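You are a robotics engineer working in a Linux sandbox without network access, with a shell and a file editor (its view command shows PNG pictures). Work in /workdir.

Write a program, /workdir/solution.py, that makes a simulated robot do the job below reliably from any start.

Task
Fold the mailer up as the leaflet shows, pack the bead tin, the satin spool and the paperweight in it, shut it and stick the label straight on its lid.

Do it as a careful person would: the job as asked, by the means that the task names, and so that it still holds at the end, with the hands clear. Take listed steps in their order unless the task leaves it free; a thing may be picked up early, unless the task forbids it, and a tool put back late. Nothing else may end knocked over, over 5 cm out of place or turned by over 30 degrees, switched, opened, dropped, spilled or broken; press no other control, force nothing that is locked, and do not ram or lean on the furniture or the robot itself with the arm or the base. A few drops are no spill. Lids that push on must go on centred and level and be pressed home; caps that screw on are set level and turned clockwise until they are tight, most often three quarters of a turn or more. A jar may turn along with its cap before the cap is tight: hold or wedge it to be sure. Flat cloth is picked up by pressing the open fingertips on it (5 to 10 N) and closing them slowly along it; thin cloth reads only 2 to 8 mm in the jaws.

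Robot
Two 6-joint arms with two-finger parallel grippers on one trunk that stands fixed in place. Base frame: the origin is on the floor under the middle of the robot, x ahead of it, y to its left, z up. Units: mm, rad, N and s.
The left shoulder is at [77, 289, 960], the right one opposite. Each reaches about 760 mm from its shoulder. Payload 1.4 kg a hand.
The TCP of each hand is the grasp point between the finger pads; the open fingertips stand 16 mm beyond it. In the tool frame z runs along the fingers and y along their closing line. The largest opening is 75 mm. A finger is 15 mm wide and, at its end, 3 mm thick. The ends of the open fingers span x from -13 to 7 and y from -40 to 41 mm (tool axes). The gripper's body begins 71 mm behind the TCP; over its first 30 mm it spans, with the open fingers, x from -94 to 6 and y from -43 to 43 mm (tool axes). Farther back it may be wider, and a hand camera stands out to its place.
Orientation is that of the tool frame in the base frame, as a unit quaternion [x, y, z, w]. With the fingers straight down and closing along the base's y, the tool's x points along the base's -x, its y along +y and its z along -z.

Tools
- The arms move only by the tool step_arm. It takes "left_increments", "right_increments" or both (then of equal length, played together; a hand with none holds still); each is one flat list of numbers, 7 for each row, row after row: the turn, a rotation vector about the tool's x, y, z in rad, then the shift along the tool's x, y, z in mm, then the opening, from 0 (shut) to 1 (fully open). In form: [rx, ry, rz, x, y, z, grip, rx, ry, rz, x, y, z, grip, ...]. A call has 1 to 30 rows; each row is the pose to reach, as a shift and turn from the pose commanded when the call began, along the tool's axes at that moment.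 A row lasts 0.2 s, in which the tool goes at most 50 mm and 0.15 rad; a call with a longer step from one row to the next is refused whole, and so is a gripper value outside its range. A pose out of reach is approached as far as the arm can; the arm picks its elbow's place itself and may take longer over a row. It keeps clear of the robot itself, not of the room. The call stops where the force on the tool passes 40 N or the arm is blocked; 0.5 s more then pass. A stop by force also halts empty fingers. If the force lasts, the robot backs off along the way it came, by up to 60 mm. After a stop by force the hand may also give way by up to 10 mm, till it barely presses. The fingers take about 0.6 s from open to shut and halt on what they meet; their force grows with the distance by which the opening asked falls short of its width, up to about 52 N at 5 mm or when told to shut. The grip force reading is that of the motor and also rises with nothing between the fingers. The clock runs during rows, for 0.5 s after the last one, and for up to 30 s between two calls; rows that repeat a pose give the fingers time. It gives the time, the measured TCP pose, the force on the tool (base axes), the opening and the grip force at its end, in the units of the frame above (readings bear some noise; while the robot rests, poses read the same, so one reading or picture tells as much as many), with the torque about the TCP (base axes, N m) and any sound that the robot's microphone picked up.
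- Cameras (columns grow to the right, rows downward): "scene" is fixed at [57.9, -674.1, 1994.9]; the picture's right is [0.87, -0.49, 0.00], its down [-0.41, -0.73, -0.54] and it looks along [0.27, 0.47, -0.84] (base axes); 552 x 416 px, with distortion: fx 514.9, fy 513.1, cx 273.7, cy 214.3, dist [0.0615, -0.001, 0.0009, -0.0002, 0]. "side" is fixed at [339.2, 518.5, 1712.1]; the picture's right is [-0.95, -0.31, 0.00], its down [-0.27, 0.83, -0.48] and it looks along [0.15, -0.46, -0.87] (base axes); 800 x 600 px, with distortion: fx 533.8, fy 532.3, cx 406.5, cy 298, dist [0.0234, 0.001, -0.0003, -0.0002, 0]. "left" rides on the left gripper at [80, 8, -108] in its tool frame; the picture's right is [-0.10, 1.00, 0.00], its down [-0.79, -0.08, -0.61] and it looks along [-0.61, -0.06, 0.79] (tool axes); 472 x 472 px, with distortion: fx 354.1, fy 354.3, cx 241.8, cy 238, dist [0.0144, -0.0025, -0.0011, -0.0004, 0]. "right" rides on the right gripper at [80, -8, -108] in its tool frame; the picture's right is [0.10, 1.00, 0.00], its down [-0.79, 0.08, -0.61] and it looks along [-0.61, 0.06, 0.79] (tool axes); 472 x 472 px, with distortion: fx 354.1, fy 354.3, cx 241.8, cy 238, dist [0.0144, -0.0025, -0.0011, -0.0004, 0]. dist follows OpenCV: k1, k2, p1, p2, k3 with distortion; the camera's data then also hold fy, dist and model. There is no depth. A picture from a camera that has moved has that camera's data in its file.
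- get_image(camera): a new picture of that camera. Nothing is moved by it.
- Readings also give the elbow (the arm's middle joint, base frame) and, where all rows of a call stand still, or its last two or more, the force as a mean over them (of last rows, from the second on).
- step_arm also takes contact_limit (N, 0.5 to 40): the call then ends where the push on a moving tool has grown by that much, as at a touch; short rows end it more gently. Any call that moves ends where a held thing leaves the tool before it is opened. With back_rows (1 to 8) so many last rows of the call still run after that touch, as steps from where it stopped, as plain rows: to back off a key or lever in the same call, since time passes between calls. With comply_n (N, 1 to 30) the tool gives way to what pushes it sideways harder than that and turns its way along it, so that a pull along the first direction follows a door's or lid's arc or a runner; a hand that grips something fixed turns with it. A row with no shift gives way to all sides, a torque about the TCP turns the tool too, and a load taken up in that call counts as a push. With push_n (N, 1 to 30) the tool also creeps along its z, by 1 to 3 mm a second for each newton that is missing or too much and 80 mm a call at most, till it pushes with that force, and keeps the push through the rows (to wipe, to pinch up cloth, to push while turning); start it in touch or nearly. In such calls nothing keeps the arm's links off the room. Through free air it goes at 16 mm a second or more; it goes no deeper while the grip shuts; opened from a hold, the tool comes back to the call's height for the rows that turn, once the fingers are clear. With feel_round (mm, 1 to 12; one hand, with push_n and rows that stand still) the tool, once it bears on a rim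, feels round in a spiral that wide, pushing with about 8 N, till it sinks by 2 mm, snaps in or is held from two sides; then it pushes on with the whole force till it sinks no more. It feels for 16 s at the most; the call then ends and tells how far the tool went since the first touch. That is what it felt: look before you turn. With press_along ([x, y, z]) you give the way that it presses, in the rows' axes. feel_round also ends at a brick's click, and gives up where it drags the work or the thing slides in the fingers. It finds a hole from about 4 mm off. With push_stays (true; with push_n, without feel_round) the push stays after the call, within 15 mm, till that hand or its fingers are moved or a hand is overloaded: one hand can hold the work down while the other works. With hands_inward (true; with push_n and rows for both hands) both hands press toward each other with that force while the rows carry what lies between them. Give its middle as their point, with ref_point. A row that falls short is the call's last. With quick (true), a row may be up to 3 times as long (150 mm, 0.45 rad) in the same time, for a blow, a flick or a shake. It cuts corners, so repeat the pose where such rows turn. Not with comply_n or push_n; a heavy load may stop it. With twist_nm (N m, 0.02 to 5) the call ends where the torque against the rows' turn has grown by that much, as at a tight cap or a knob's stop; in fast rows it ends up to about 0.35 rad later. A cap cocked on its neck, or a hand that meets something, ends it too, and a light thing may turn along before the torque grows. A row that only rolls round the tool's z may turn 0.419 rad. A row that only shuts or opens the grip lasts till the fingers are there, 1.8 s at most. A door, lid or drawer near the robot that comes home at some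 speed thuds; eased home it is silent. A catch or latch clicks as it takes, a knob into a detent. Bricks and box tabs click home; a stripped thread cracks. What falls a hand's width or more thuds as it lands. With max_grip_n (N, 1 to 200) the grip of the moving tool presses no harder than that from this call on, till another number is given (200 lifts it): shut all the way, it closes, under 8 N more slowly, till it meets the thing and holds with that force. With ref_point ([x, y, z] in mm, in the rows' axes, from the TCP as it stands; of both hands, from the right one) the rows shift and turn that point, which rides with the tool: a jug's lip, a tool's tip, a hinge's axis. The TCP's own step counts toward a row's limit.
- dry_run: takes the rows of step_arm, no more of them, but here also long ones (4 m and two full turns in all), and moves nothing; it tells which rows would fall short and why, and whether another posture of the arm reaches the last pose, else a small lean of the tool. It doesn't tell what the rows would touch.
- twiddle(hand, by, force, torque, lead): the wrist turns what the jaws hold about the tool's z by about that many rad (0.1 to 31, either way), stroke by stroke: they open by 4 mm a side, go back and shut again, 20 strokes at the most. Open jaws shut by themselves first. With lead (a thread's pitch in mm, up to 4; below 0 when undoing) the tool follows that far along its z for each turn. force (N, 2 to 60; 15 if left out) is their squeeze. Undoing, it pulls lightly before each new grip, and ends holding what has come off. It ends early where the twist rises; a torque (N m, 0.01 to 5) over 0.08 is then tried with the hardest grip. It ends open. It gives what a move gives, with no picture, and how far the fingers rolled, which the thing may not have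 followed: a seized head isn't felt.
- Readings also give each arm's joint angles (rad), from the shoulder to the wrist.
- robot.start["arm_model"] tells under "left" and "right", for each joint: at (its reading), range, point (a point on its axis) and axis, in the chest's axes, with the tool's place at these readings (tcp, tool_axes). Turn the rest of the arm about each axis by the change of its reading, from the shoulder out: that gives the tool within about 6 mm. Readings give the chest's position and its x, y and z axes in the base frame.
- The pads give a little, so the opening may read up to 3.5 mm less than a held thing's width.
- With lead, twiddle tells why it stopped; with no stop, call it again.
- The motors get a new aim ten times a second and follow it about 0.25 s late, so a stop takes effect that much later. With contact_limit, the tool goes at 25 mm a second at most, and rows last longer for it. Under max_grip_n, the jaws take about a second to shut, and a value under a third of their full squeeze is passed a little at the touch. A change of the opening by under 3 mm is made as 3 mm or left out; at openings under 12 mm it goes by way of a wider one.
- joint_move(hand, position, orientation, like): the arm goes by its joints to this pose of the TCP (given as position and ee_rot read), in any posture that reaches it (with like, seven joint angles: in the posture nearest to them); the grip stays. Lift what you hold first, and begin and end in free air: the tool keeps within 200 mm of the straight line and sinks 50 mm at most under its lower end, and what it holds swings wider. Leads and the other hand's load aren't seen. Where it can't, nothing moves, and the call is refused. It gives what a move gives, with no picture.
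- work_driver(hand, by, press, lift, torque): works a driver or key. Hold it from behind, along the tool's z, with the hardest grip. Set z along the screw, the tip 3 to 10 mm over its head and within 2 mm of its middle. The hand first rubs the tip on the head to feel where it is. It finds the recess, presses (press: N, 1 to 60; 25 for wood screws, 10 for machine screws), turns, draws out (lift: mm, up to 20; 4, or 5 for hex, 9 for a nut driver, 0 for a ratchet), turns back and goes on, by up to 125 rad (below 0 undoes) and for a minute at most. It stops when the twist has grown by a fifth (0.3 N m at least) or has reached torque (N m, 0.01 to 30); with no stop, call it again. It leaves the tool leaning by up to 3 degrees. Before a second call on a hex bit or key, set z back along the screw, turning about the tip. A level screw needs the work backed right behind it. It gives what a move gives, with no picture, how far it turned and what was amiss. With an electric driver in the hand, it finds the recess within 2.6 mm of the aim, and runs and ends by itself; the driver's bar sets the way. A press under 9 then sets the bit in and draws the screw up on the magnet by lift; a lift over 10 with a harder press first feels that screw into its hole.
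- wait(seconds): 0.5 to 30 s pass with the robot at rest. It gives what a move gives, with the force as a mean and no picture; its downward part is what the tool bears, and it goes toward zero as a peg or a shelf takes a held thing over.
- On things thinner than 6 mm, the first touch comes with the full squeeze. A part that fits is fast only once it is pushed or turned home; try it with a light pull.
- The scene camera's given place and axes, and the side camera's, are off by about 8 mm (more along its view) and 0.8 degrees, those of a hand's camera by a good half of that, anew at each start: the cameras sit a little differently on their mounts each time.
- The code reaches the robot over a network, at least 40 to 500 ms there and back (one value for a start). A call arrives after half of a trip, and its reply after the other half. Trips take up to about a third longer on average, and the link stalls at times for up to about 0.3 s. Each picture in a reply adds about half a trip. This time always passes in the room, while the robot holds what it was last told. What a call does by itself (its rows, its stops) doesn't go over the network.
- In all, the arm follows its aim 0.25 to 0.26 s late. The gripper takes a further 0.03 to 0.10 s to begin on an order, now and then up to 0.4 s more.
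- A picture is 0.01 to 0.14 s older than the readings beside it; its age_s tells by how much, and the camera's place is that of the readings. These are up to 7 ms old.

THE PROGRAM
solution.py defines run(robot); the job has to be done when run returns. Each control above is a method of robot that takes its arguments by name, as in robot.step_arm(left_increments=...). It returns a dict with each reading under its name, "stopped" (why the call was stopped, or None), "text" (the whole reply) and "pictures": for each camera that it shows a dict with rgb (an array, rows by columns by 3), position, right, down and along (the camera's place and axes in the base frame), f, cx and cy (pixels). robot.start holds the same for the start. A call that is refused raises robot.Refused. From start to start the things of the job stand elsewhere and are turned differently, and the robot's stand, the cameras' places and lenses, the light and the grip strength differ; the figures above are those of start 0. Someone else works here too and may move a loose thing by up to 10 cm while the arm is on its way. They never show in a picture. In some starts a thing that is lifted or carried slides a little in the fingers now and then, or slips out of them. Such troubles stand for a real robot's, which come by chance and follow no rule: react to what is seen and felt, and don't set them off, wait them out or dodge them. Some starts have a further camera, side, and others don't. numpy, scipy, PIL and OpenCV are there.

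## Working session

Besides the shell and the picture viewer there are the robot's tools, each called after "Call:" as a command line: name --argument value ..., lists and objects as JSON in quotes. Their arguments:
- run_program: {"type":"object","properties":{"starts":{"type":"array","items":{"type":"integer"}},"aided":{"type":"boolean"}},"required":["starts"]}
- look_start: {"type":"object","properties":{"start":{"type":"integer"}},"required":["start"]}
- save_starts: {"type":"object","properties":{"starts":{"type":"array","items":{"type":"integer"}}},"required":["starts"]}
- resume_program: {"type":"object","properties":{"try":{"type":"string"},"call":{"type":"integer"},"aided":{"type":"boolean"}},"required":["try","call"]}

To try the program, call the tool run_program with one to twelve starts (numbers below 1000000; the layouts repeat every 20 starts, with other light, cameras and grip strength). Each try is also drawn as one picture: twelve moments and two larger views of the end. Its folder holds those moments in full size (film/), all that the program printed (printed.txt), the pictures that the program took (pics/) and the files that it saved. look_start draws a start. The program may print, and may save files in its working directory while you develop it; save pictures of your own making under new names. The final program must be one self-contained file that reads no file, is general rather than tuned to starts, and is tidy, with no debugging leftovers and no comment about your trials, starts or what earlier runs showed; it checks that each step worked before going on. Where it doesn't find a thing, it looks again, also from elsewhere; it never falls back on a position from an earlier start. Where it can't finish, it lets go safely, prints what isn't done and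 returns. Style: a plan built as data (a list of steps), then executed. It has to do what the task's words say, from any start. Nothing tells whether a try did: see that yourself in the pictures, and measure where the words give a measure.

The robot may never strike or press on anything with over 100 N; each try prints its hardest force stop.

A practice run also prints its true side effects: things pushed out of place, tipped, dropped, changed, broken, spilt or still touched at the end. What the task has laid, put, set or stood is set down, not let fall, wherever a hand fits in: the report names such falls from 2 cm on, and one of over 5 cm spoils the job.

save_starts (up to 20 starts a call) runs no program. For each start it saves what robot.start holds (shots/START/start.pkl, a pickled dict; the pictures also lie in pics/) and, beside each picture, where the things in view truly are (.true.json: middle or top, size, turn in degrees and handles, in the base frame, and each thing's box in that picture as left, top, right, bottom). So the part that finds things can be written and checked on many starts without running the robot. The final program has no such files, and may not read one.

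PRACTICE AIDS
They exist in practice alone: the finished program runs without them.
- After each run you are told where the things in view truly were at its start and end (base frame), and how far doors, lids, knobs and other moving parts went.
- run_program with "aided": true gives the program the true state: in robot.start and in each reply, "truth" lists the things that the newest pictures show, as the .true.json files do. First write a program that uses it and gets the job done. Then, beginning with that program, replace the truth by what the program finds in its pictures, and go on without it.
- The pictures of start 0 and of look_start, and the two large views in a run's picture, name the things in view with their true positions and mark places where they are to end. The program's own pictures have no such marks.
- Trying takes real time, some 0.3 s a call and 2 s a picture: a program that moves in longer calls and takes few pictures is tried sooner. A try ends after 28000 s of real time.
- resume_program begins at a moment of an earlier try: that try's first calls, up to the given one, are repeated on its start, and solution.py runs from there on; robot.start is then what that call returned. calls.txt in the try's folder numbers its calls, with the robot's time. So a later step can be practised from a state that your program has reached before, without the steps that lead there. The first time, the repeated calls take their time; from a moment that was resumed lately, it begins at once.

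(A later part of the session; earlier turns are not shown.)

```bash
cd /workdir && wc -l src/*.py && cat src/60_fold.py
```

```text
   107 src/10_geom.py
    91 src/15_cam.py
   288 src/20_arm.py
    99 src/30_blank.py
   136 src/32_model.py
    88 src/34_find.py
   134 src/36_see.py
    22 src/40_job.py
   208 src/45_look.py
   176 src/50_moves.py
   110 src/55_shift.py
   418 src/60_fold.py
    66 src/70_pack.py
    76 src/75_lid.py
    70 src/78_label.py
   122 src/80_plan.py
    12 src/90_run.py
  2223 total

    # ------------------------------------------------------------ ways to fold

    def follow(self, arm, keys, step=4.0):
        """Play a stroke; the other hand, if it pins the mailer, braces against it."""
        rows = {arm: arm.line(*[stop for key in keys for stop in (key.opening, key.press, key.pose)], step=step)}
        if self.down:
            holder = self.other(arm)
            rows[holder], pose = [], holder.goal
            for q, _, wrench in rows[arm]:
                brace = self.bracing(pose, self.down, Key(Pose(arm.true_chain(q)[0]), 0, Press(wrench[:3])))
                rows[holder].append((holder.aim, holder.grip, brace.wrench(pose)))
        try:
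            self.play(rows)
        except Slipped:
            self.follow(arm, keys[-1:] * 3)

    def pin(self, arm, key, down):
        """Hold the mailer down with the fingertips."""
        self.travel(arm, key.backed(45).pose, key.opening)
        self.move(arm, key.backed(8).pose, step=10)
        if key.pinch:
            self.move(arm, key.pose, key.pose, 0.0, *[key.pose] * 4, step=4)
            if arm.opening < 1:
                raise Failed("the fingers have missed the card")
        self.move(arm, key.pose, Press(-down * Z), key.pose, key.pose, step=3)
        self.holder, self.down = arm.name, down

    def unpin(self, arm, key):
        if key.pinch:
            self.move(arm, Press(), arm.goal, arm.goal, key.opening, *[arm.goal] * 3)
        self.move(arm, Press(), arm.goal, arm.goal.shifted(6 * Z), arm.goal.shifted(-45 * arm.goal.R[:, 2]), step=8)
        self.holder, self.down = None, 0

    def catch_key(self, name, along, length, R, angle, out=0.0, up=0.0, squeeze=0.0, down=0.0, lift=0.0):
        """The outer fingertip of the open hand against a panel's far edge. R is given in the crease's frame."""
        crease, opening = self.crease(name, along), 24.0
        corner = vec(-6 * np.sign(R[2, 0]) * min(1, 7 * abs(R[2, 0])), opening / 2 * np.sign(R[0, 1]), 0)
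        radial = vec(cosd(angle), 0, sind(angle))
        edge = length * radial + vec(out, 0, up - CARD / 2 + 2.7 * abs(R[2, 1]))
        force = lift * np.cross(radial, Y) - squeeze * radial - down * Z
        return Key(crease * Pose(edge - R @ corner, R), opening, Press(crease.R @ force, corner), {name: angle})

    def touch_keys(self, name, spot, Rs, opening, finger, angles, moment=0.0, about=None):
        """For each of these turns of the hand, the Key with a fingertip (0: both) at a spot of a panel, where it touches
        the face or its rim, and presses so as to turn the crease named by about. A moment below 0 is one on the inner face."""
        poses = panel_poses(self.box, {**self.angles, **angles})
        panel, crease = poses[name], poses[PANELS[about or name][0]] * CREASES[about or name]
        way = np.copysign(1, moment)
        panel = panel * Pose((0, 0, CARD * (way < 0)), np.diag([1, 1, way]))
        points, directions = np.hstack([finger_edges(opening, side) for side in ((finger,) if finger else (-1, 1))])
        face = COVER if name == "lid" and self.angles["tuck"] < 20 else PANELS[name][3]
        tip, outline, each = vec(0, opening / 2 * finger, 0), Slab(Pose(), face, -99, 99), np.arange(len(Rs))
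        local = vec(*spot, 0) + (points - tip) @ Rs.swapaxes(1, 2) @ panel.R
        beyond = local[..., :2] @ outline.normals.T - outline.offsets
        heights = np.where(beyond.max(axis=2) <= 0, local[..., 2], -1000)
        first, near = heights.argmax(axis=1), heights > heights.max(axis=1, keepdims=True) - 0.3
        places, at = panel((*spot, 0)) - np.outer(heights[each, first], panel.R[:, 2]) - Rs @ tip, near @ points / near.sum(axis=1)[:, None]
        places[:, 2] = np.maximum(places[:, 2], TABLE - (Rs[:, 2] @ points.T).min(axis=1))
        rims = np.cross(Z, outline.normals[beyond[each, first].argmax(axis=1)] @ np.eye(2, 3)) @ panel.R.T
        across = unit(np.cross(rims, (Rs @ directions[first, :, None])[..., 0]))
        normals = np.where(points[first, 2:] < 0, across * np.sign(across @ panel.R[:, 2:]), panel.R[:, 2])
        levers = way * np.cross(places + (Rs @ at[..., None])[..., 0] - crease.p, crease.R[:, 1])
        slants = np.degrees(np.arccos(np.clip((normals * unit(levers)).sum(axis=1), -1, 1)))
        ways = unit(normals + 0.22 * unit(levers))
        forces = ways * abs(moment) / np.maximum((ways * levers).sum(axis=1), 0.4 * np.linalg.norm(levers, axis=1))[:, None]
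        return [Key(Pose(p, R), opening, Press(f, a), angles, slant) for p, R, f, a, slant in zip(places, Rs, forces, at, slants)]

    def best_turns(self, arm, stages, touching, finger, other_rows, depth):
        """From Keys for each stage of a stroke, choose one a stage: with room, square to the panel, and turning little."""
        totals, paths, last = None, None, None
        for keys in stages:
            keys = [key for key in keys if key.slant < 58 and key.press.at[2] > -depth and key.pose((0, 0, -85))[2] > TABLE + 25]
            rows, joints = self.key_rows(arm, keys) if keys else ([], np.zeros(0))
            fit = np.nonzero(joints > 0.08)[0]
            if not len(fit):
                return np.inf, None
            keys, rows = [keys[i] for i in fit], [rows[i] for i in fit]
            room = np.min([120 * joints[fit], *self.room(arm, rows, keys[0].angles, touching, other_rows, finger).values()], axis=0)
            costs = np.maximum(0, 22 - room) ** 2 / 12 + [max(0, key.slant - 15) ** 2 / 90 + (key.press.at[2] / 12) ** 2 for key in keys]
            q = np.array([row[0] for row in rows])
            if paths is None:
                totals, paths = costs, [[key] for key in keys]
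            else:
                change = (((q[:, None] - last)[..., 3:] / 0.3) ** 2).sum(axis=2)
                both = totals + change + 0.1 * change ** 2
                totals, paths = costs + both.min(axis=1), [paths[i] + [key] for i, key in zip(both.argmin(axis=1), keys)]
            last = q
        return totals.min() / len(stages), paths[totals.argmin()]

    def push_keys(self, arm, name, spot, about, peak, grip, bends, touching, other_rows):
        """A stroke that folds a crease up to the peak and lets it spring back: (cost, keys). Panels between bend under load."""
        start = self.angles[about]
        moment = strength(about) * (1 if peak > start else -0.4)

        def keys_at(Rs, a, load):
            angles = {about: a, **bends(a, load)}
            return self.touch_keys(name, spot, Rs, *grip, angles, float(load) * moment, about)

        radius = CREASES[about].inv()((*spot, 0))[0]
        angles = self.to_and_fro(start, peak, max(7, np.degrees(8 / radius)))
        marks = np.linspace(min(angles)[0], max(angles)[0], 3 + int(abs(peak - start) / (20 if "back ear" in name else 28)))
        loads = np.interp(marks, *np.transpose(sorted(angles[:np.argmax([load for _, load in angles]) + 1])))
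        cost, path = self.best_turns(arm, [keys_at(self.box.R @ HANDS, *state) for state in zip(marks, loads)], touching, grip[1], other_rows, 15 if "ear" in name else 32)
        if path is None:
            return cost, None
        joints = arm.posture([key.pose for key in path])[0].T
        keys = [keys_at(arm.true_chain(vec(*[np.interp(a, marks, q) for q in joints]))[1][None], a, load)[0] for a, load in angles]
        keys[[a for a, _ in angles].index(peak)].peak = True
        keys = [keys[0].backed(18 if "ear" in name else 30), *keys, keys[-1].backed(30)]
        return cost + max(0, 8 - self.rate(arm, keys, touching)[0]) ** 2 / 12, keys

    def push(self, places, about, peak, pin_spots, grips=((0, 0),), bends=lambda a, load: {}, also=(), dwell=0, down=14.0):
        """Fold a crease by pushing at one of these (arm, panel, spot), while the other hand pins the mailer."""
        tried = [(*self.push_keys(arm, name, spot, about, peak, grip, bends, [name, *also], []), arm, name, spot, grip)
                 for arm, name, spot in places for grip in grips]
        best = (np.inf,)
        for cost, keys, arm, name, spot, grip in sorted(tried, key=lambda t: t[0])[:6]:
            if cost + 2 < best[0]:
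                holder = self.other(arm)
                score, pin = self.best_pin(holder, pin_spots, down, keys)
                if pin and score < 8:
                    cost, keys = self.push_keys(arm, name, spot, about, peak, grip, bends, [name, *also], self.key_rows(holder, [pin])[0])
                    score, pin = self.best_pin(holder, pin_spots, down, keys) if keys else (-np.inf, None)
                best = min(best, (cost + max(0, 16 - score) ** 2 / 20, arm, keys, pin, name, grip, score), key=lambda b: b[0])
        LOG('  push', about, round(peak), [round(t[0], 1) for t in tried], best[0], best[4:], best[0] < 99 and (best[1].name, self.rate(best[1], best[2], [best[4], *also]), 'slant', [round(k.slant) for k in best[2][2::3]]))
        return best[0], lambda: self.perform(*best[1:4], down, dwell)

    def stroke(self, options, touching, spots, down=14.0, at_peak=None):
        """Of these (arm, keys), play the one that leaves most room, while the other hand pins the mailer at one of the spots."""
        rated = sorted(((*self.rate(arm, keys, touching), i) for i, (arm, keys) in enumerate(options)), key=lambda r: -min(r[0], 16) + 0.01 * r[2])
        best = (-np.inf,)
        for room, what, i in rated[:5]:
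            if min(room, 16) > best[0] + 2 and room > -20:
                arm, keys = options[i]
                score, pin = self.best_pin(self.other(arm), spots, down, keys)
                best = max(best, (min(room, score, 16), i, pin, room, what), key=lambda b: b[0])
        LOG('  stroke', touching, best[:2], best[3:], [(round(r[0]), r[1], r[2]) for r in rated[:6]])
        return 16 - best[0], lambda: self.perform(*options[best[1]], best[2], down, at_peak=at_peak)

    def enter(self, arm, keys):
        """Begin a stroke. If it begins by catching an edge, do that till the edge stays on the fingertip. Tells which Key is next."""
        held = [i + 1 for i, key in enumerate(keys) if key.holds]
        for _ in range(5):
            self.travel(arm, keys[0].pose, keys[0].opening)
            if not held:
                return 1
            self.follow(arm, keys[1:held[0]]); show(self,'caught',arm)
            if np.linalg.norm(arm.pose.p - arm.goal.p) < 14 or np.linalg.norm(arm.felt) > 2.6:
                return held[0]
            self.move(arm, arm.goal.shifted(20 * Z), Press(), arm.goal.shifted(25 * Z), step=8)
        raise Failed("the card's edge keeps slipping off the finger")

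    def track(self, arm, keys):
        """Play a stroke a little at a time, waiting for the card, and aim off by what the fingertips miss. Tells how far off."""
        off, part = np.zeros(3), []
        for i, key in enumerate(keys):
            part.append(key)
            if key.loose or len(part) < 2 and not (key.firm or key.peak):
                continue
            for _ in range(4):
                self.follow(arm, [step.aimed(off) for step in part]); (i // 2 % PARTS == 0 or key.peak or _) and show(self,str([round(v) for k,v in (key.angles or {}).items()][:2]),arm)
                miss, way = key.pose.p - arm.pose.p, unit(key.press.force)
                there = np.linalg.norm(miss) < 3.5 if key.firm else miss @ way < (2.5 if key.peak else 6)
                blocked = (arm.felt - key.press.force) @ way > 9
                if blocked and not (there or key.firm) and i > 0.7 * len(keys):
                    return off
                if not (blocked or there and key.peak):
                    off = off + 0.7 * miss
                    across = off - off @ way * way
                    off = np.clip(off @ way, -15, 40) * way + across / max(1, np.linalg.norm(across) / 14)
                if there or blocked:
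                    break
                part = [key, key]
            if (np.linalg.norm(miss) if key.firm else miss @ way) > 12 and not key.peak:
                raise Failed("the card does not give way")
            part = []
        return off

    def perform(self, arm, keys, pin, down, dwell=0, at_peak=None):
        """Pin the mailer, play a stroke with a pause at its peak, and take both hands away."""
        holder, top = self.other(arm), [key.peak for key in keys].index(True) + 1
        self.stirred |= set(keys[top - 1].angles)
        self.pin(holder, pin, down); show(self,'pin',holder)
        off = self.track(arm, keys[self.enter(arm, keys):top])
        if dwell:
            self.read(self.robot.wait(seconds=dwell))
        rest = [key.aimed(off * 0.5 ** (i + 1)) for i, key in enumerate(keys[top:])]
        if at_peak:
            at_peak(arm)
        self.follow(arm, rest, step=7); show(self,'off')
        self.angles.update({name: a if at_peak else max(self.angles[name], rest_after(a) + min(8, dwell / 2)) for name, a in keys[top - 1].angles.items()})
        self.leave(arm)
        self.unpin(holder, pin)
        self.leave(holder)

    def to_and_fro(self, start, peak, short=8.0):
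        """Angles up from a little short of where a crease rests and back to short of where it will, with the share of its full load."""
        if peak < start:
            out = [(a, np.clip((a - start) / (peak - start), 0, 1)) for a in np.linspace(start + short, peak, 6)]
            return out + out[-2:0:-1]
        rest = max(start, rest_after(peak))
        up = np.linspace(start - short if start else 0, peak, 2 + int((peak - start) / 11))
        back = np.linspace(peak, rest - short, 3 + int((peak - rest) / 14))[1:]
        return [(a, np.clip((a - start) / max(10, peak_for(start) - start), 0, 1)) for a in up] + [(a, max(0, (a - rest) / (peak - rest))) for a in back]

    def lift_keys(self, name, along, length, R, peak, rest):
        """Catch a flat panel's far edge with a fingertip, lift it till it takes a slight set, and let it down again."""
        key, lift = partial(self.catch_key, name, along, length, R), strength(name) / length
        keys = [key(0, 5, 30), key(0, 5, 5), key(0, 5), key(0, 5, 0, 0, 4), key(0, 0, 0, 11, 4), key(0, 0, 0, 11, 4)]
        for a in range(0, peak + 1, 7):
            keys.append(key(a, 0, 0, np.interp(a, (0, 7, 28), (9, 8, 5.7)), 0, lift * min(1, a / 14)))
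            keys[-1].holds = a == 21
        return keys + [key(a, 0, 0, 2) for a in np.linspace(peak, rest, 4)[1:]] + [key(rest), key(rest, 7)]

    def around(self, keys, away):
        """A stroke with its way in from above and its way out."""
        return [keys[0].shifted(away + 30 * Z), keys[0].shifted(away), *keys, keys[-1].shifted(away), keys[-1].shifted(away + 30 * Z)]

    def astride(self, name, spot, R, angles, opening=0.0, force=(0, 0, 0)):
        """The Key with the pads either side of a panel's spot. R is given in the flat blank's frame."""
        panel = panel_poses(self.box, {**self.angles, **angles})[name]
        return Key(panel * Pose(vec(*spot, CARD / 2) - R @ PAD, R), opening, Press(panel.R @ force, PAD), angles)

    def ear_keys(self, ear, tilt):
        """Catch a flat ear's edge so that it takes a set, get the outer finger under it, and lift it to a tilt."""
        (x, y), crease, start, keys = np.sign(PANELS[ear][1]), self.crease(ear), self.angles[ear], []
        if start < 10:
            start, keys = 8, self.lift_keys(ear, 11 * x * y, 50.4, turn(Y, 10) @ hand(-90 * y), 28, 10)
        for t in np.linspace(0, 1, 6):
            a, R = start - 8 + t * (tilt + 8 - start), turn(Y, 10 + t * (80 - tilt)) @ hand(-90 * y)
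            spot = CREASES[ear]((47 - 12 * t, (11 - 18 * t) * x * y, 0))[:2]
            keys += self.touch_keys(ear, spot, (crease.R @ R)[None], 24, np.sign(R[0, 1]), {ear: a}, min(1, 2 * t) * strength(ear))
            if len(keys) == 1:
                keys = self.around(keys, 4 * crease.R[:, 0])[:3]
        return keys

    def scoop_keys(self, ear, tilt, roll, peak):
        """Slide the outer finger in under a lifted back ear, and lift the back wall with it."""
        y, axis, low = np.sign(PANELS[ear][1][1]), self.crease("back wall"), self.angles["back wall"]
        keys = self.ear_keys(ear, tilt) if low < 8 else []
        R = self.crease(ear).R @ turn(Y, 90 - tilt) @ hand(-90 * y)
        place, corner = self.box((98, y * (EAR_Y + 4), 2.7 * cosd(tilt))), vec(0, -12 * np.sign(R[2, 1]), 0)
        keys += [Key(Pose(place - R @ corner, R), 24, Press(-push * y * self.box.R[:, 1], corner), {ear: tilt}) for push in (2, 4)]
        for a, load in self.to_and_fro(0, peak)[1:]:
            raised, rolled = hinge(axis.p, -axis.R[:, 1], a), turn(-axis.R[:, 1], roll * a) @ R
            force = load * strength("back wall") / 40 * raised.R @ self.box.R @ vec(0, -0.8 * y, 1)
            keys.append(Key(Pose(raised(place) - rolled @ corner, rolled), 24, Press(force, corner), {"back wall": a, ear: tilt}))
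            keys[-1].peak = a == peak
        return keys + [keys[-1].backed(50)]

    def handle_keys(self, ear, tilt, spins, peak):
        """Pinch a lifted front ear, raise the front wall by it, and leave the ear flat again."""
        y, low, keys, gone = np.sign(PANELS[ear][1][1]), self.angles["front wall"], self.ear_keys(ear, tilt), 0

        def pinch(a, e, spin, load=0.0, opening=0.0):
            R = CREASES[ear].R @ turn(Y, 90) @ hand(-90 * y) @ turn(Y, -spin)
            force = turn(X, -y * e) @ Z * load * strength("front wall") / 41
            return self.astride(ear, (-95, y * 112), R, {"front wall": a, ear: e}, opening, force)

        near = pinch(low, tilt, spins[0], opening=14)
        keys += [near.shifted(near.pose.R[:, 1] * 5 * np.sign(near.pose.R[2, 1]))] + [pinch(low, tilt, spins[0])] * 4
        for a, load in self.to_and_fro(low, peak, -4)[1:]:
            gone = max(gone, (a - low) / (peak - low))
            keys.append(pinch(a, tilt - (tilt + 12) * gone ** 1.5, np.interp(gone, (0, 1), spins), load))
            keys[-1].peak = a == peak
        free = pinch(a, 0, spins[1], opening=20)
        return keys + [pinch(a, 0, spins[1]), free, free, free.backed(45)]

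    def start_wall(self, end):
        """Raise a flat wall part way by one of its ears."""
        ears, x = [f"{arm.name} {end} ear" for arm in self.arms], 1 if end == "back" else -1
        if end == "back":
            strokes = [partial(self.scoop_keys, tilt=tilt, roll=roll, peak=76) for tilt in (38, 32, 45) for roll in (0.6, 0.52, 0.45)]
        else:
            strokes = [partial(self.handle_keys, tilt=tilt, spins=spins, peak=100) for tilt in (48, 58) for spins in product((20, 0), (45, 60, 75, 30))]
        return self.stroke([(arm, stroke(ear)) for stroke in strokes for arm, ear in zip(self.arms, ears)], ears + [end + " wall"],
                           [(x * u, v) for u in (35, 22, 10, -10) for v in (-70, -45, -20, 0, 20, 45, 70)], 16)

    def flap_spots(self):
        return [(x, s * y) for x in (-15, 15) for y in (40, 130, 160, 185) for s in (-1, 1)]

    def wall_stroke(self, end):
        """How far to fold a wall and how long to hold it there. Folded ears would meet the floor beyond the upright."""
        return ({"front": 97, "back": 93}[end], 0) if max(self.angles[f"{side} {end} ear"] for side in SIDES) > 45 else ({"front": 152, "back": 170}[end], 13)

    def raise_front(self):
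        (peak, dwell), places = self.wall_stroke("front"), [(arm, "front wall", (-101, y)) for arm in self.arms for y in (-28, 28)]
        return self.push(places, "front wall", peak, self.flap_spots(), ((24, 1), (24, -1)), dwell=dwell, down=20)

    def lift_back(self):
        """Push at the tuck flap, as long as the lid hangs over the back wall."""
        places = [(arm, "lid", (x, arm.side * 55)) for arm in self.arms for x in (238, 250)]
        return self.push(places, "back wall", 122, self.flap_spots(), bends=lambda a, load: {"lid": self.angles["lid"] + 8 * load}, also=["tuck"])

    def raise_back(self):
        """Push at the lid's root. The lid comes to lie on the front wall, which bends it back."""
        def bends(a, load):
            root, front = HALF_X + WALL * cosd(a), self.angles["front wall"]
            over = np.degrees(np.arctan2(WALL * (sind(front) - sind(a)) + 3, -HALF_X - WALL * cosd(front) - root)) % 360
            return {"lid": min(self.angles["lid"], over - a) if a > 120 else self.angles["lid"]}

        peak, dwell = self.wall_stroke("back")
        places = [(arm, "lid", (x, arm.side * y)) for arm in self.arms for x, y in ((130, 62), (142, 62), (130, 40))]
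        return self.push(places, "back wall", peak, self.flap_spots(), bends=bends, also=["left lid wing", "right lid wing"], dwell=dwell, down=18)

    def fold_ear(self, ear, peak=150):
        """Push an ear at its foot, so as not to tip its wall. Its top, with more room, will do once the other ear props the wall."""
        (x, y), dwell = np.sign(PANELS[ear][1]), 0 if peak < 150 else 4 if self.angles[ear] < 60 else 25
        propped = max(self.angles[side + " back ear"] for side in SIDES) > 70
        spots = [(93, 127), (90, 126)] if peak < 150 and propped else [(67, 127)]
        return self.push([(arm, ear, (x * u, y * v)) for arm in self.arms for u, v in spots], ear, peak, self.flap_spots(), dwell=dwell, down=12)

    def flap_angles(self, side, outer, rolled):
        return {side + " outer wall": outer, side + " wall top": rolled / 2, side + " inner wall": rolled / 2}

    def crease_keys(self, side, along):
        """Get the outer finger under a side flap's far edge, and fold the flap up. Under a light squeeze it is the outer
        of the two close creases that gives; were it the inner one, the tabs would not reach their slots."""
        def key(a, out, squeeze=0.0, load=0.0):
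            R, drop = turn(Y, np.interp(a, (10, 40), (15, 25))) @ hand(-90 * s), min(7, 68 * sind(a))
            return self.catch_key(top, along, 68, R, a, out - drop / 3, -drop, squeeze, 2 * (drop < 7), load * strength(top) / 68)

        s, top, start, keys = SIDES[side], side + " wall top", self.rolled(side), []
        if start < 6:
            start, keys = 4, self.lift_keys(side + " inner wall", along, 61.4, turn(Y, 13) @ hand(-90 * s), 35, 4)
        keys = (keys or [key(start, 9).backed(35)]) + [key(start, 9), key(start, 9), key(start, 0, 3)]
        keys += [key(a, 0, np.interp(a, (55, 84), (3.2, 1.5)), min(1, (a - start) / 25)) for a in np.linspace(start, 84, 12)]
        for step in keys[:-1]:
            step.loose = True
        keys[-1].peak = True
        return keys + [key(60, 0), key(40, 6), key(40, 6).backed(45)]

    def start_side(self, side):
        return self.stroke([(getattr(self, side), self.crease_keys(side, along)) for along in ALONG[side]], [side + " inner wall"], self.flap_spots(), 16)

    def roll_keys(self, side, x, pitch):
        """Push a side flap up and over with the inner finger, and bring it down towards the outer one. A flap that has been
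        rolled before and has sprung up again is stood upright by the outer finger."""
        def turned(lean, a):
            return crease.R @ turn(Y, lean) @ hand(-90 * s) @ turn(Y, np.interp(a, (5, 70), (0, -pitch)))

        s, inner, outer = SIDES[side], side + " inner wall", side + " outer wall"
        low, bent, crease = self.angles[outer], self.rolled(side), self.crease(outer)
        again, finger, keys = bent > 75, -np.sign((crease.R.T @ turned(0, 0))[0, 1]), []
        if again:
            for a in np.linspace(low - 7, 91, 3 + int((91 - low) / 9)):
                R, load = turned(np.interp(a, (45, 91), (40, 24)), 91), max(a - low, 1) / (91 - low)
                keys += self.touch_keys(outer, (x, s * 136), R[None], 72, -finger, self.flap_angles(side, a, bent), load * strength(outer))
            states, reaches = [(91, b, b > bent) for b in np.arange(172, bent - 14, -8)[::-1]], ((195, 236, 263), (196, 208, 194))
        else:
            states = [(low, bent - 10, 0), (low, bent, 0), (low, bent + 10, 0.5)] + [(a, bent + 22, 1) for a in np.linspace(low + 2, 91, 3 + int((91 - low) / 9))]
            states, reaches = states + [(91, b, 1) for b in np.arange(172, bent + 26, -8)[::-1]], ((40, 70, 140, 185, 215, 270), (207, 198, 198, 207, 207, 192))
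        for a, b, load in states:
            lean = np.interp(a + b, (45, 120, 195, 245), (34, 20, 18, 0))
            R, spot = turned(lean, a), (np.interp(a, (5, 70), (x / 2, x)), s * np.interp(a + b, *reaches))
            key, = self.touch_keys(inner, spot, R[None], 0, finger, self.flap_angles(side, a, b), load * strength(outer), outer if a < 91 else inner)
            tip, reach = key.pose.p, (0.5 - crease.inv()(key.pose.p)[0]) / cosd(lean)
            key.opening = np.interp(a + b, (70, 140), (14, 60)) if a < 91 else min(72, reach + np.interp(b, (80, 100), (15, 0)))
            key.press.at[1] += key.opening / 2 * finger
            key.pose.p = tip - R @ vec(0, key.opening / 2 * finger, 0)
            if a == 91:
                key.press.force = key.press.force * Z - 2.3 * crease.R[:, 0]
            keys.append(key)
        keys[-1].peak = True
        free = Key(keys[-1].pose.shifted(3 * crease.R[:, 0]), 26, angles=keys[-1].angles)
        return [keys[0].backed(35), keys[0].backed(15)] + keys + [free, free.shifted(45 * Z - 25 * free.pose.R[:, 2])]

    def nibble(self, arm):
        """Pinch a rolled side till its tabs are over their slots, ease off, and rock it till they click in."""
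        clicks = self.clicks
        for _ in range(3):
            self.press_on(arm, 0.0, Press(), *[arm.goal] * 6, max_grip_n=200); show(self, 'pinch', arm)
            self.press_on(arm, 0.0, *[arm.goal] * 4, max_grip_n=4); LOG('  eased', arm.squeeze)
            if arm.squeeze < 13 and arm.opening < 11:
                break
            self.press_on(arm, 14.0, *[arm.goal] * 5, max_grip_n=200)
        for force, grip in ((0, 4), (4, 4), (4, 4), (7, 4), (7, 4), (11, 8), (14, 11)):
            if self.clicks < clicks + 2 and 6 < arm.opening < 11 and arm.pose.p[2] > TABLE + 12:
                at = Pose(arm.pose.p, arm.goal.R)
                self.press_on(arm, Press(-force * Z), *[at * hinge(PAD, Y, a) for a in (6, -6, 6, -6, 0)], swing=3, max_grip_n=grip); show(self, 'rock', arm)
        self.press_on(arm, Press(), *[Pose(arm.pose.p, arm.goal.R)] * 2)
        self.press_on(arm, max(14, arm.opening + 4), *[arm.goal] * 5, max_grip_n=200)
        if self.clicks > clicks:
            self.done.add(arm.name + " tabs")

    def side_stroke(self, side, strokes):
        self.done -= {side + " tabs", side + " seated"}
        return self.stroke([(getattr(self, side), strokes(side, x, pitch)) for x in (-18, -26, -10) for pitch in (20, 26, 32)],
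                           [f"{side} {name}" for name in ("inner wall", "wall top", "outer wall", "front ear", "back ear")], "front wall", 8, self.nibble)

    def roll_side(self, side):
        return self.side_stroke(side, self.roll_keys)

    def pinch_keys(self, side, x, pitch):
        """Come down astride a side that is rolled, but whose tabs are not in."""
        R = self.box.R @ turn(Z, 90 * SIDES[side]) @ hand(-90 * SIDES[side]) @ turn(Y, -pitch)
        key = Key(Pose(self.box((x, SIDES[side] * 84, 30)), R), 30, angles=self.flap_angles(side, 90, 180))
        keys = [key.backed(60), key.backed(40), key.backed(20), key, key.backed(0), key.backed(60)]
        key.peak = True
        return keys

    def pinch_side(self, side):
        return self.side_stroke(side, self.pinch_keys)

    def seat(self, side):
        """Press on a rolled side, so that its tabs go all the way into their slots."""
        def press():
            at = self.reach(arm, key); show(self, 'seat', arm)
            self.move(arm, *[stop for force in (6, 12, 18, 18) for stop in (Press(-force * Z), *[at.pose] * 5)]); show(self, 'seated', arm)
            self.unpin(arm, at); show(self, 'off')
            self.leave(arm)
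            self.done.add(side + " seated")

        keys = [(arm, Key(self.box * Pose((x, SIDES[side] * 82, WALL + CARD + 1), hand(yaw) @ turn(X, lean)), 0), abs(lean) / 5 + abs(x) / 10)
                for arm in self.arms for x in (0, -15, -28) for yaw in (-90, -70, 70, 90) for lean in (-12, 0, 12)]
        cost, arm, key = self.best_key(keys, [f"{side} {name}" for name in ("wall top", "inner wall", "outer wall", "front ear", "back ear")])
        return cost, press
```

```bash
cd /workdir && cat src/50_moves.py src/34_find.py && cat dev/e3.py dev/e1.py build.sh
```

```text
    # ------------------------------------------------------------ moving about

    def other(self, arm):
        return self.right if arm is self.left else self.left

    def room(self, arm, rows, angles=None, touching=(), other_rows=None, finger=0, slack=6):
        """For each thing, the room round an arm in each of these rows. The fingers, or one, may meet the touching panels."""
        centres, radii = balls = arm_balls(arm, rows)
        free = hand_balls(arm.side)[:FINGER_BALLS, 4] * finger >= 0
        room = {name: (thing.distance(centres) - radii)[:, FINGER_BALLS * (name in touching):].min(axis=1) for name, thing in self.things.items()}
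        room["table"] = (centres[..., 2] - radii - TABLE)[:, FINGER_BALLS:].min(axis=1)
        tips = centres[:, :6]
        room["table's edge"] = np.where(tips[..., 2] < TABLE + 20, self.edge.inv()(tips)[..., 0], 1000).min(axis=1)
        for name, pose in panel_poses(self.box, {**self.angles, **(angles or {})}).items():
            behind = 50 * (name.replace("lid wing", "back ear") in set(touching) - {name})     # an ear is pushed past its wing
            gaps = Slab(pose, PANELS[name][3], -behind, CARD).distance(centres) - radii
            gaps[:, :FINGER_BALLS] += slack + 1000 * free * (name in touching)
            room[name] = gaps.min(axis=1)
        sent = arm_balls(arm, rows, sent=True)
        room["stand"] = (PLINTH.distance(sent[0]) - radii).min(axis=1)
        room["trunk"] = (TRUNK.distance(sent[0]) - radii)[:, :-10].min(axis=1)
        if other_rows != []:
            other = self.other(arm)
            other_rows = other_rows or [(other.aim, other.grip, other.wrench)]
            theirs, theirs_sent = arm_balls(other, other_rows), arm_balls(other, other_rows, sent=True)
            room["other arm"] = np.min([gap(balls, theirs), gap(sent, theirs) + 4, gap(balls, theirs_sent) + 4, gap(sent, theirs_sent) + 4], axis=0)
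        return room

    def clearance(self, arm, rows, **options):
        """The least room round an arm along these rows, and what it is to."""
        return min((gaps.min(), name) for name, gaps in self.room(arm, rows, **options).items())

    def lack(self, arm, stops, opening):
        """How much room a way through these joint readings lacks. It should have that of its ends, and more away from them."""
        rows = arm.sweep_joints(*stops, opening=opening, pace=0.028)
        tips, lacks = arm.chain(np.array([row[0] for row in rows]))[0], {}
        away = [0.1 * np.linalg.norm(tips - tips[end], axis=1) for end in (0, -1)]
        for name, gaps in self.room(arm, rows).items():
            lacks[name] = np.maximum(0, np.minimum(np.minimum(gaps[0] + away[0], gaps[-1] + away[1]), 18) - gaps)
        worst = max(lacks, key=lambda name: lacks[name].max())
        return lacks[worst].max() + 0.02 * np.sum(list(lacks.values())), worst

    def travel(self, arm, pose, opening=None, must=False):
        """Take a hand through free air to a pose: by the first plain way that leaves room, or else by one mended at random."""
        def aside(p, back, up, *level):
            return p.shifted(vec(*level or (0, 0), up) - back * p.R[:, 2])

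        here, rng, shifts = arm.goal, np.random.default_rng(0), [(0, 60), (70, 0), (50, 80), (0, 150)]
        shifts += list(rng.uniform((0, 0, -70, -90), (80, 110, 60, 90), (14, 4)))
        q, joints = arm.posture([pose] + [aside(p, *shift) for p in (here, pose) for shift in shifts])
        if joints[0] < 0.04:
            q[0] = arm.nearest(pose, q[0])
        goal, (outs, ins) = q[0], np.split(np.where(joints[1:, None] > 0.05, q[1:], np.repeat([arm.aim, q[0]], len(shifts), axis=0)), 2)
        ways = [(arm.aim, goal)] + [way for out, back in zip(outs, ins) for way in ((out, goal), (arm.aim, back), (out, back))]
        best = (np.inf,)
        for i in range(220):
            if i < len(ways):
                way = np.linspace(*ways[i], 3)
            else:
                way = best[2] + rng.normal(0, rng.choice((0.05, 0.12, 0.3)), (3, 6)) * vec(0.6, 0.6, 0.6, 1, 1, 1.5) * (rng.random((3, 1)) < 0.6)
                way = np.clip(way, *(arm.limits + (0.08, -0.08)).T)
            best = min(best, (*self.lack(arm, [*way, goal], opening), way), key=lambda b: b[0])
            if best[0] < 2.5 + i / 60:
                break
        if best[0] > 2.5: LOG('   travel', arm.name, round(best[0]), best[1], i)
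        if best[0] > 14 and not must:
            raise Failed(f"the {arm.name} hand finds no way past the {best[1]}")
        self.play({arm: arm.sweep_joints(*best[2], goal, opening=opening)})

    def leave(self, arm):
        self.travel(arm, self.rest_pose(arm), OPENING, must=True)

    def make_way(self, arm):
        """Take the other hand aside, unless it is at work."""
        if self.resting(self.other(arm)):
            self.play({self.other(arm): self.aside(self.other(arm), 470)})

    def let_go(self):
        """After a mishap: stop pressing, open the fingers a little, draw the hands back and take them away."""
        self.stirred.add("floor")
        for way in (lambda arm: -arm.pose.R[:, 2], lambda arm: Z, lambda arm: unit(Z + arm.side * Y), lambda arm: arm.side * Y):
            for arm in sorted(self.arms, key=lambda arm: arm.name == self.holder):
                try:
                    if arm.pose.p[2] < TABLE + 240 and not self.resting(arm):
                        arm.load, here = 0.0, arm.pose
                        self.press_on(arm, Press(), here, arm.opening + 14, *[here] * 3, max_grip_n=200)
                        self.move(arm, here.shifted(45 * way(arm)), step=8)
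                    with suppress(self.robot.Refused):
                        self.regain(arm)
                    if not self.resting(arm):
                        self.leave(arm)
                except (Failed, self.robot.Refused) as trouble:
                    print(f"drawing back: {trouble}"); LOG('!!  back', trouble)
        self.holder, self.down = None, 0

    def crease(self, name, along=0.0):
        """A crease's frame as it stands now, moved along the crease."""
        return panel_poses(self.box, self.angles)[PANELS[name][0]] * CREASES[name] * Pose((0, along, 0))

    def key_rows(self, arm, keys):
        """Rows for a list of Keys, and the least room that the joints have in them."""
        q, room = arm.posture([key.pose for key in keys])
        at, force, torque = np.swapaxes([(key.pose.R @ key.press.at, key.press.force, key.press.torque) for key in keys], 0, 1)
        return list(zip(q, [key.opening / OPENING for key in keys], np.c_[force, np.cross(at, force) + torque])), room

    def rate(self, arm, keys, touching):
        """How much room a stroke leaves, and to what."""
        rows, joints = self.key_rows(arm, keys)
        if joints.min() < 0.04:
            return -100.0, "reach"
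        return min([(joints.min() * 150, "joints")] + [self.clearance(arm, [row], angles=key.angles, touching=touching, other_rows=[])
                                                       for row, key in zip(rows, keys)])

    def pins(self, spots, down, work):
        """Keys in which fingertips bear on one of these spots, each with how near the work comes to shifting it."""
        leans = [(0, 0)] + [(lean, towards) for lean in (18, 36) for towards in range(0, 360, 45)]
        hands = [(hand(yaw, *lean), 0) for yaw in range(-120, 121, 30) for lean in leans]
        hands += [(hand(yaw) @ turn(Y, lean), opening) for yaw in range(-135, 136, 15) for lean in (-30, -15, 0, 15, 30, 42) for opening in PINS]
        keys = [Key(Pose((x, y, CARD + 6 * abs(R[2, 0]) + 2.7 * abs(R[2, 1])), R), opening) for x, y in spots for R, opening in hands]
        tips = np.array([key.pose(np.outer((-0.5, 0.5), Y) * key.opening) for key in keys])
        on_card = np.min([Slab(Pose(), PANELS[name][3], -99, 99).distance(tips) for name in self.lying(work)], axis=0).max(axis=1) < -7
        places, forces = np.array([key.pose(key.press.at) for key in work]), np.array([key.press.force for key in work])
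        strain = np.abs(np.cross(places - self.box(tips.mean(axis=1))[:, None], forces)[..., 2]).max(axis=1)
        strain /= down * np.array([20 + key.opening / 2 for key in keys])
        for wall in (name for name in PANELS if PANELS[name][0] == "floor"):
            edge = self.crease(wall)
            lifting = (np.cross(places - edge.p, forces) @ edge.R[:, 1]).max()
            strain = np.maximum(strain, lifting / (160 + 0.7 * down * np.maximum(0, -edge.inv()(self.box(tips))[..., 0]).mean(axis=1)))
        return [(Key(self.box * keys[i].pose, keys[i].opening), strain[i]) for i in np.nonzero(on_card & (strain < 1.15))[0]]

    def pinches(self, arm, name):
        """Keys in which a hand takes the standing front wall, or the lid by way of a flat wing, by its faces, as for pins."""
        if name == "lid":
            keys = [self.astride(name, (x, arm.side * 68), turn(Y, 90) @ hand(yaw) @ turn(Y, lean * arm.side * np.sign(yaw)), {}, 30)
                    for x in (190, 198) for yaw in (-90, 90) for lean in (38, 48, 58, 68)]
        else:
            upright = np.clip(86, self.angles[name], self.angles[name] + 4)
            keys = [self.astride(name, (-106, arm.side * y), turn(Y, -90) @ hand(yaw) @ turn(Y, lean), {name: upright}, 22)
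                    for y in (0, 18, 35, 50) for yaw in (-90, 90) for lean in (-30, -15, 0, 15, 30, 45)]
        for key in keys:
            key.pinch = True
        return [(key, 0.0) for key in keys]

    def lying(self, work):
        """The panels that stay flat on the table during a stroke."""
        poses = panel_poses(self.box, {**self.angles, **next(key for key in work if key.peak).angles})
        return [name for name, pose in poses.items() if pose(CORNERS[name])[:, 2].max() < TABLE + 5]

    def best_pin(self, arm, spots, down, work):
        """How well, and in what Key, a hand can best hold the mailer while the other works: at a spot, or by a named panel."""
        named = isinstance(spots, str)
        options = self.pinches(arm, spots) if named else self.pins(spots, down, work)
        if not options:
            return -np.inf, None
        rows, joints = self.key_rows(arm, [key.backed(up) for up in (0, 45) for key, _ in options])
        fit = np.nonzero(joints.reshape(2, -1).min(axis=0) > 0.1)[0]
        if not len(fit):
            return -np.inf, None
        keys, strain = zip(*[options[i] for i in fit])
        hardest = max(work, key=lambda key: np.linalg.norm(key.press.force[:2]))
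        rows = [(*rows[i][:2], self.bracing(key.pose, down, hardest).wrench(key.pose)) for i, key in zip(fit, keys)]
        work_rows, touching = self.key_rows(self.other(arm), work)[0], self.lying(work) + [spots, arm.name + " lid wing"][:named * (1 + (spots == "lid"))]
        rooms = [self.room(arm, rows, key.angles, touching, [] if i else work_rows[::2], slack=0) for i, key in enumerate(work[1::5] + [key for key in work if key.peak])]
        room = np.min([gaps for room in rooms for gaps in room.values()], axis=0)
        score = np.minimum(room, 16) + 0.05 * room - 6 * np.array(strain)
        score -= [10 * (1 + key.pose.R[2, 2]) + 0.08 * max(0, arm.side * (self.box.p[1] - key.pose.p[1])) for key in keys]
        best = score.argmax()
        P = self.box.inv() * keys[best].pose; LOG('   pin', arm.name, P.p, keys[best].opening, P.R[:, 0], P.R[:, 2], 'twist', round(strain[best], 2), min((round(g[best]), n) for r in rooms for n, g in r.items()))
        return score[best], keys[best]

    def bracing(self, pose, down, key):
        """What a pinning hand presses with, so as to take most of what the other hand pushes with."""
        push = key.press.force * vec(1, 1, 0)
        share = np.clip(1 - 0.35 * down / (np.linalg.norm(push) + 1e-6), 0.4, 1)
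        return Press(-down * Z - share * push, torque=-share * np.cross(key.pose(key.press.at) - pose.p, push) * Z)


# ---------------------------------------------------------------- finding things

BOARD, ITEM, FEEDER = 9.0, 18.0, 75.0       # heights
ROUND = [(cosd(a), sind(a)) for a in range(0, 360, 15)]
ROUND_ABOUT = 90 * np.array([(0, 0, 0), -Y, X, -X, Y])
ITEMS = {"satin spool": 25 * np.array(ROUND), "bead tin": 24 * np.array(ROUND), "paperweight": 24 * np.array([(1, 1), (1, -1), (-1, -1), (-1, 1)])}
LABEL = np.array([(45, 30), (45, -30), (-45, -30), (-45, 30)])
# How like each thing a pixel is, from -1 to 1 once clipped, by how much redder, bluer and lighter it is than the table.
LOOKS = {"mailer": lambda red, blue, light: (red + blue - 0.26) / 0.12,
         "table": lambda red, blue, light: (light + 0.5) / 0.2,
         "leaflet": lambda red, blue, light: np.minimum(blue - 0.1, 0.1 - red) / 0.06,
         "feeder": lambda red, blue, light: np.minimum(-light - 0.7, blue) / 0.2,
         "label": lambda red, blue, light: np.minimum((light + 0.45) / 0.2, (blue - 0.1) / 0.05),
         "bead tin": lambda red, blue, light: (-red - 0.42) / 0.2,
         "satin spool": lambda red, blue, light: (-blue - 0.36) / 0.2,
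         "paperweight": lambda red, blue, light: (blue - 0.54) / 0.15}


def likeness(camera, name):
    return np.clip(LOOKS[name](*camera.tint.transpose(2, 0, 1)), -1, 1)


def hide_robot(camera, arms):
    """Mark where the arms stand in a picture."""
    camera.free = np.ones_like(camera.lit)
    for arm in arms:
        pose = arm.pose
        body = [(x, y, z) for x in (-94, 8) for y in (-62, 62) for z in (-84, -100)]
        own = np.linalg.norm((pose * arm.true_mount()).p - camera.pose.p) < 30
        for part in [finger_edges(arm.opening, side)[0] for side in (-1, 1)] + [body] if own else []:
            hull = cv2.convexHull(np.int32(camera.project(pose(part))))
            cv2.fillPoly(camera.free, [hull], 0)
            cv2.polylines(camera.free, [hull], True, 0, 14)
        centres, radii = arm_balls(arm, [(arm.q, arm.grip)])
        for centre, radius in zip(camera.pose.inv()(centres[0]), radii + 14) if not own else []:
            if centre[2] > 100:
                cv2.circle(camera.free, camera.pixels(centre).astype(int).tolist(), int(camera.focal[0] * radius / centre[2]), 0, -1)
    camera.free[[0, -1]] = camera.free[:, [0, -1]] = 0


def spot(cameras, name, z, outline, yaws, rim, allowed):
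    """Slide an outline over a map of what the pictures show at a height: (how well it fits at best, its pose there)."""
    grid = level_grid(z)
    seen = np.array([camera.sample(camera.free, grid) for camera in cameras], np.float32)
    evidence = (seen * [camera.sample(likeness(camera, name), grid) for camera in cameras]).sum(axis=0) / (seen.sum(axis=0) + 0.3)
    half, best = int((np.linalg.norm(outline, axis=1).max() + rim) / CELL), (-np.inf,)
    for yaw in yaws:
        shape, corners = np.zeros((2 * half + 1,) * 2, np.float32), np.int32((outline @ turn(Z, yaw)[:2, :2].T / CELL + half)[:, ::-1].round())
        cv2.polylines(shape, [corners], False, -1, int(2 * rim / CELL))
        cv2.fillPoly(shape, [corners], 1)
        shape = np.where(shape > 0, 1 / np.sum(shape > 0), shape / np.sum(shape < 0)).astype(np.float32)
        score = cv2.filter2D(evidence, -1, shape, borderType=cv2.BORDER_CONSTANT) / 2
        score[~allowed(grid)] = -1
        i, j = np.unravel_index(score.argmax(), score.shape)
        best = max(best, (score[i, j], *grid[i, j, :2], yaw))
    return best[0], flat(*best[1:], z)


def closed(outline):
    return np.vstack([outline, outline[:1]])


def fit_solid(camera, name, outline, height, pose):
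    """Move an upright prism, given by its top, till its rim fits a picture: (the share of the rim that fits, its pose).
    Rounded edges may make it look smaller all round."""
    image, corners = likeness(camera, name), np.array([(x, y, z) for z in (0, -height) for x, y in outline])
    for reach in (16, 10, 6, 4):
        hull = corners[cv2.convexHull(np.float32(camera.project(pose(corners))), returnPoints=False)[:, 0]]
        sides = [(a, b) for a, b in zip(hull, np.roll(hull, -1, axis=0)) if np.linalg.norm(b - a) > 1]
        points, along = np.swapaxes([(a + (b - a) * t, unit(b - a)) for a, b in sides
                                     for t in np.linspace(0, 1, 3 + int(np.linalg.norm(b - a) / 4))[1:-1]], 0, 1)
        heights, pixels, normals = camera.steps(image, pose(points), along @ pose.R.T, (points + Z * height / 2) @ pose.R.T, reach)
        fit = least_squares(lambda v: np.r_[((camera.project((pose * flat(*v[:3], 0))(points)) - pixels) * normals).sum(axis=1)[heights > 0.2] - v[3], v / 10],
                            np.zeros(4), loss="cauchy", f_scale=reach / 5)
        pose = pose * flat(*fit.x[:3], 0)
    return np.sum(np.abs(fit.fun[:-4]) < 2.5) / len(points), pose


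def find_solid(camera, name, outline, height, near, yaws):
    """Where a picture shows a thing, within a hand's width of where it is thought to be."""
    rough = spot([camera], name, near.p[2], closed(outline), yaws, 12, lambda grid: np.linalg.norm(grid - near.p, axis=2) < 130)[1]
    share, pose = fit_solid(camera, name, outline, height, rough)
    LOG('  solid', name, round(share, 2), pose.p, round(pose.yaw, 1), solid_error(name, pose))
    if share < 0.4:
        raise Failed(f"the {name} is not to be seen where it should be")
    return pose

ALONG = dict(right=(0, -12, 12), left=(24, -24))
_follow = Job.follow
def follow(j, arm, keys, step=4.0):
    if len(keys) < 15: return _follow(j, arm, keys, step)
    for part in (keys[:-20], keys[-20:-13], keys[-13:-9], keys[-9:-6], keys[-6:-3], keys[-3:]):
        if part: _follow(j, arm, part, step); show(j, 'a' + str([round(v) for v in part[-1].angles.values()]), arm)
Job.follow = follow
def experiment(j):
    global JOB
    JOB = j; j.stage = 0; j.tries = Counter(j.tries)
    j.work([PLAN[0]])
    for side in ('right', 'left'):
        try: j.work([Step(f'crease the {side} side', lambda job, tries: job.rolled(side) >= 25 - 2 * tries, partial(Job.start_side, side=side), [HERE, *SQUARE[side]], 15, tries=3)])
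        except (Unfinished, Failed) as e: LOG('STOP', e)
    for name in ITEMS:
        try: j.seek_item(name)
        except Failed as e: LOG('STOP', e)
    print('END')

def experiment(j):
    whole(j)
#!/bin/bash
# build.sh exp.py [run checkpoint] : library + dev helpers + experiment
cd /workdir; cat src/[0-8]*.py dev/help.py "$1" > solution.py
if [ -n "$2" ]; then python3 - "$2" "$3" >> solution.py <<'P'
import sys,pickle,base64,zlib,glob
f=glob.glob(f'runs/{sys.argv[1]}*/ck_{sys.argv[2]}.pkl');assert len(f)==1,f
b=open(f[0],'rb').read();print('\nRESUME =',repr(base64.b64encode(zlib.compress(b))))
print('resume',f[0].split('/')[1],'call',pickle.loads(b)['n'],file=sys.stderr)
P
fi
python3 -m py_compile solution.py
```

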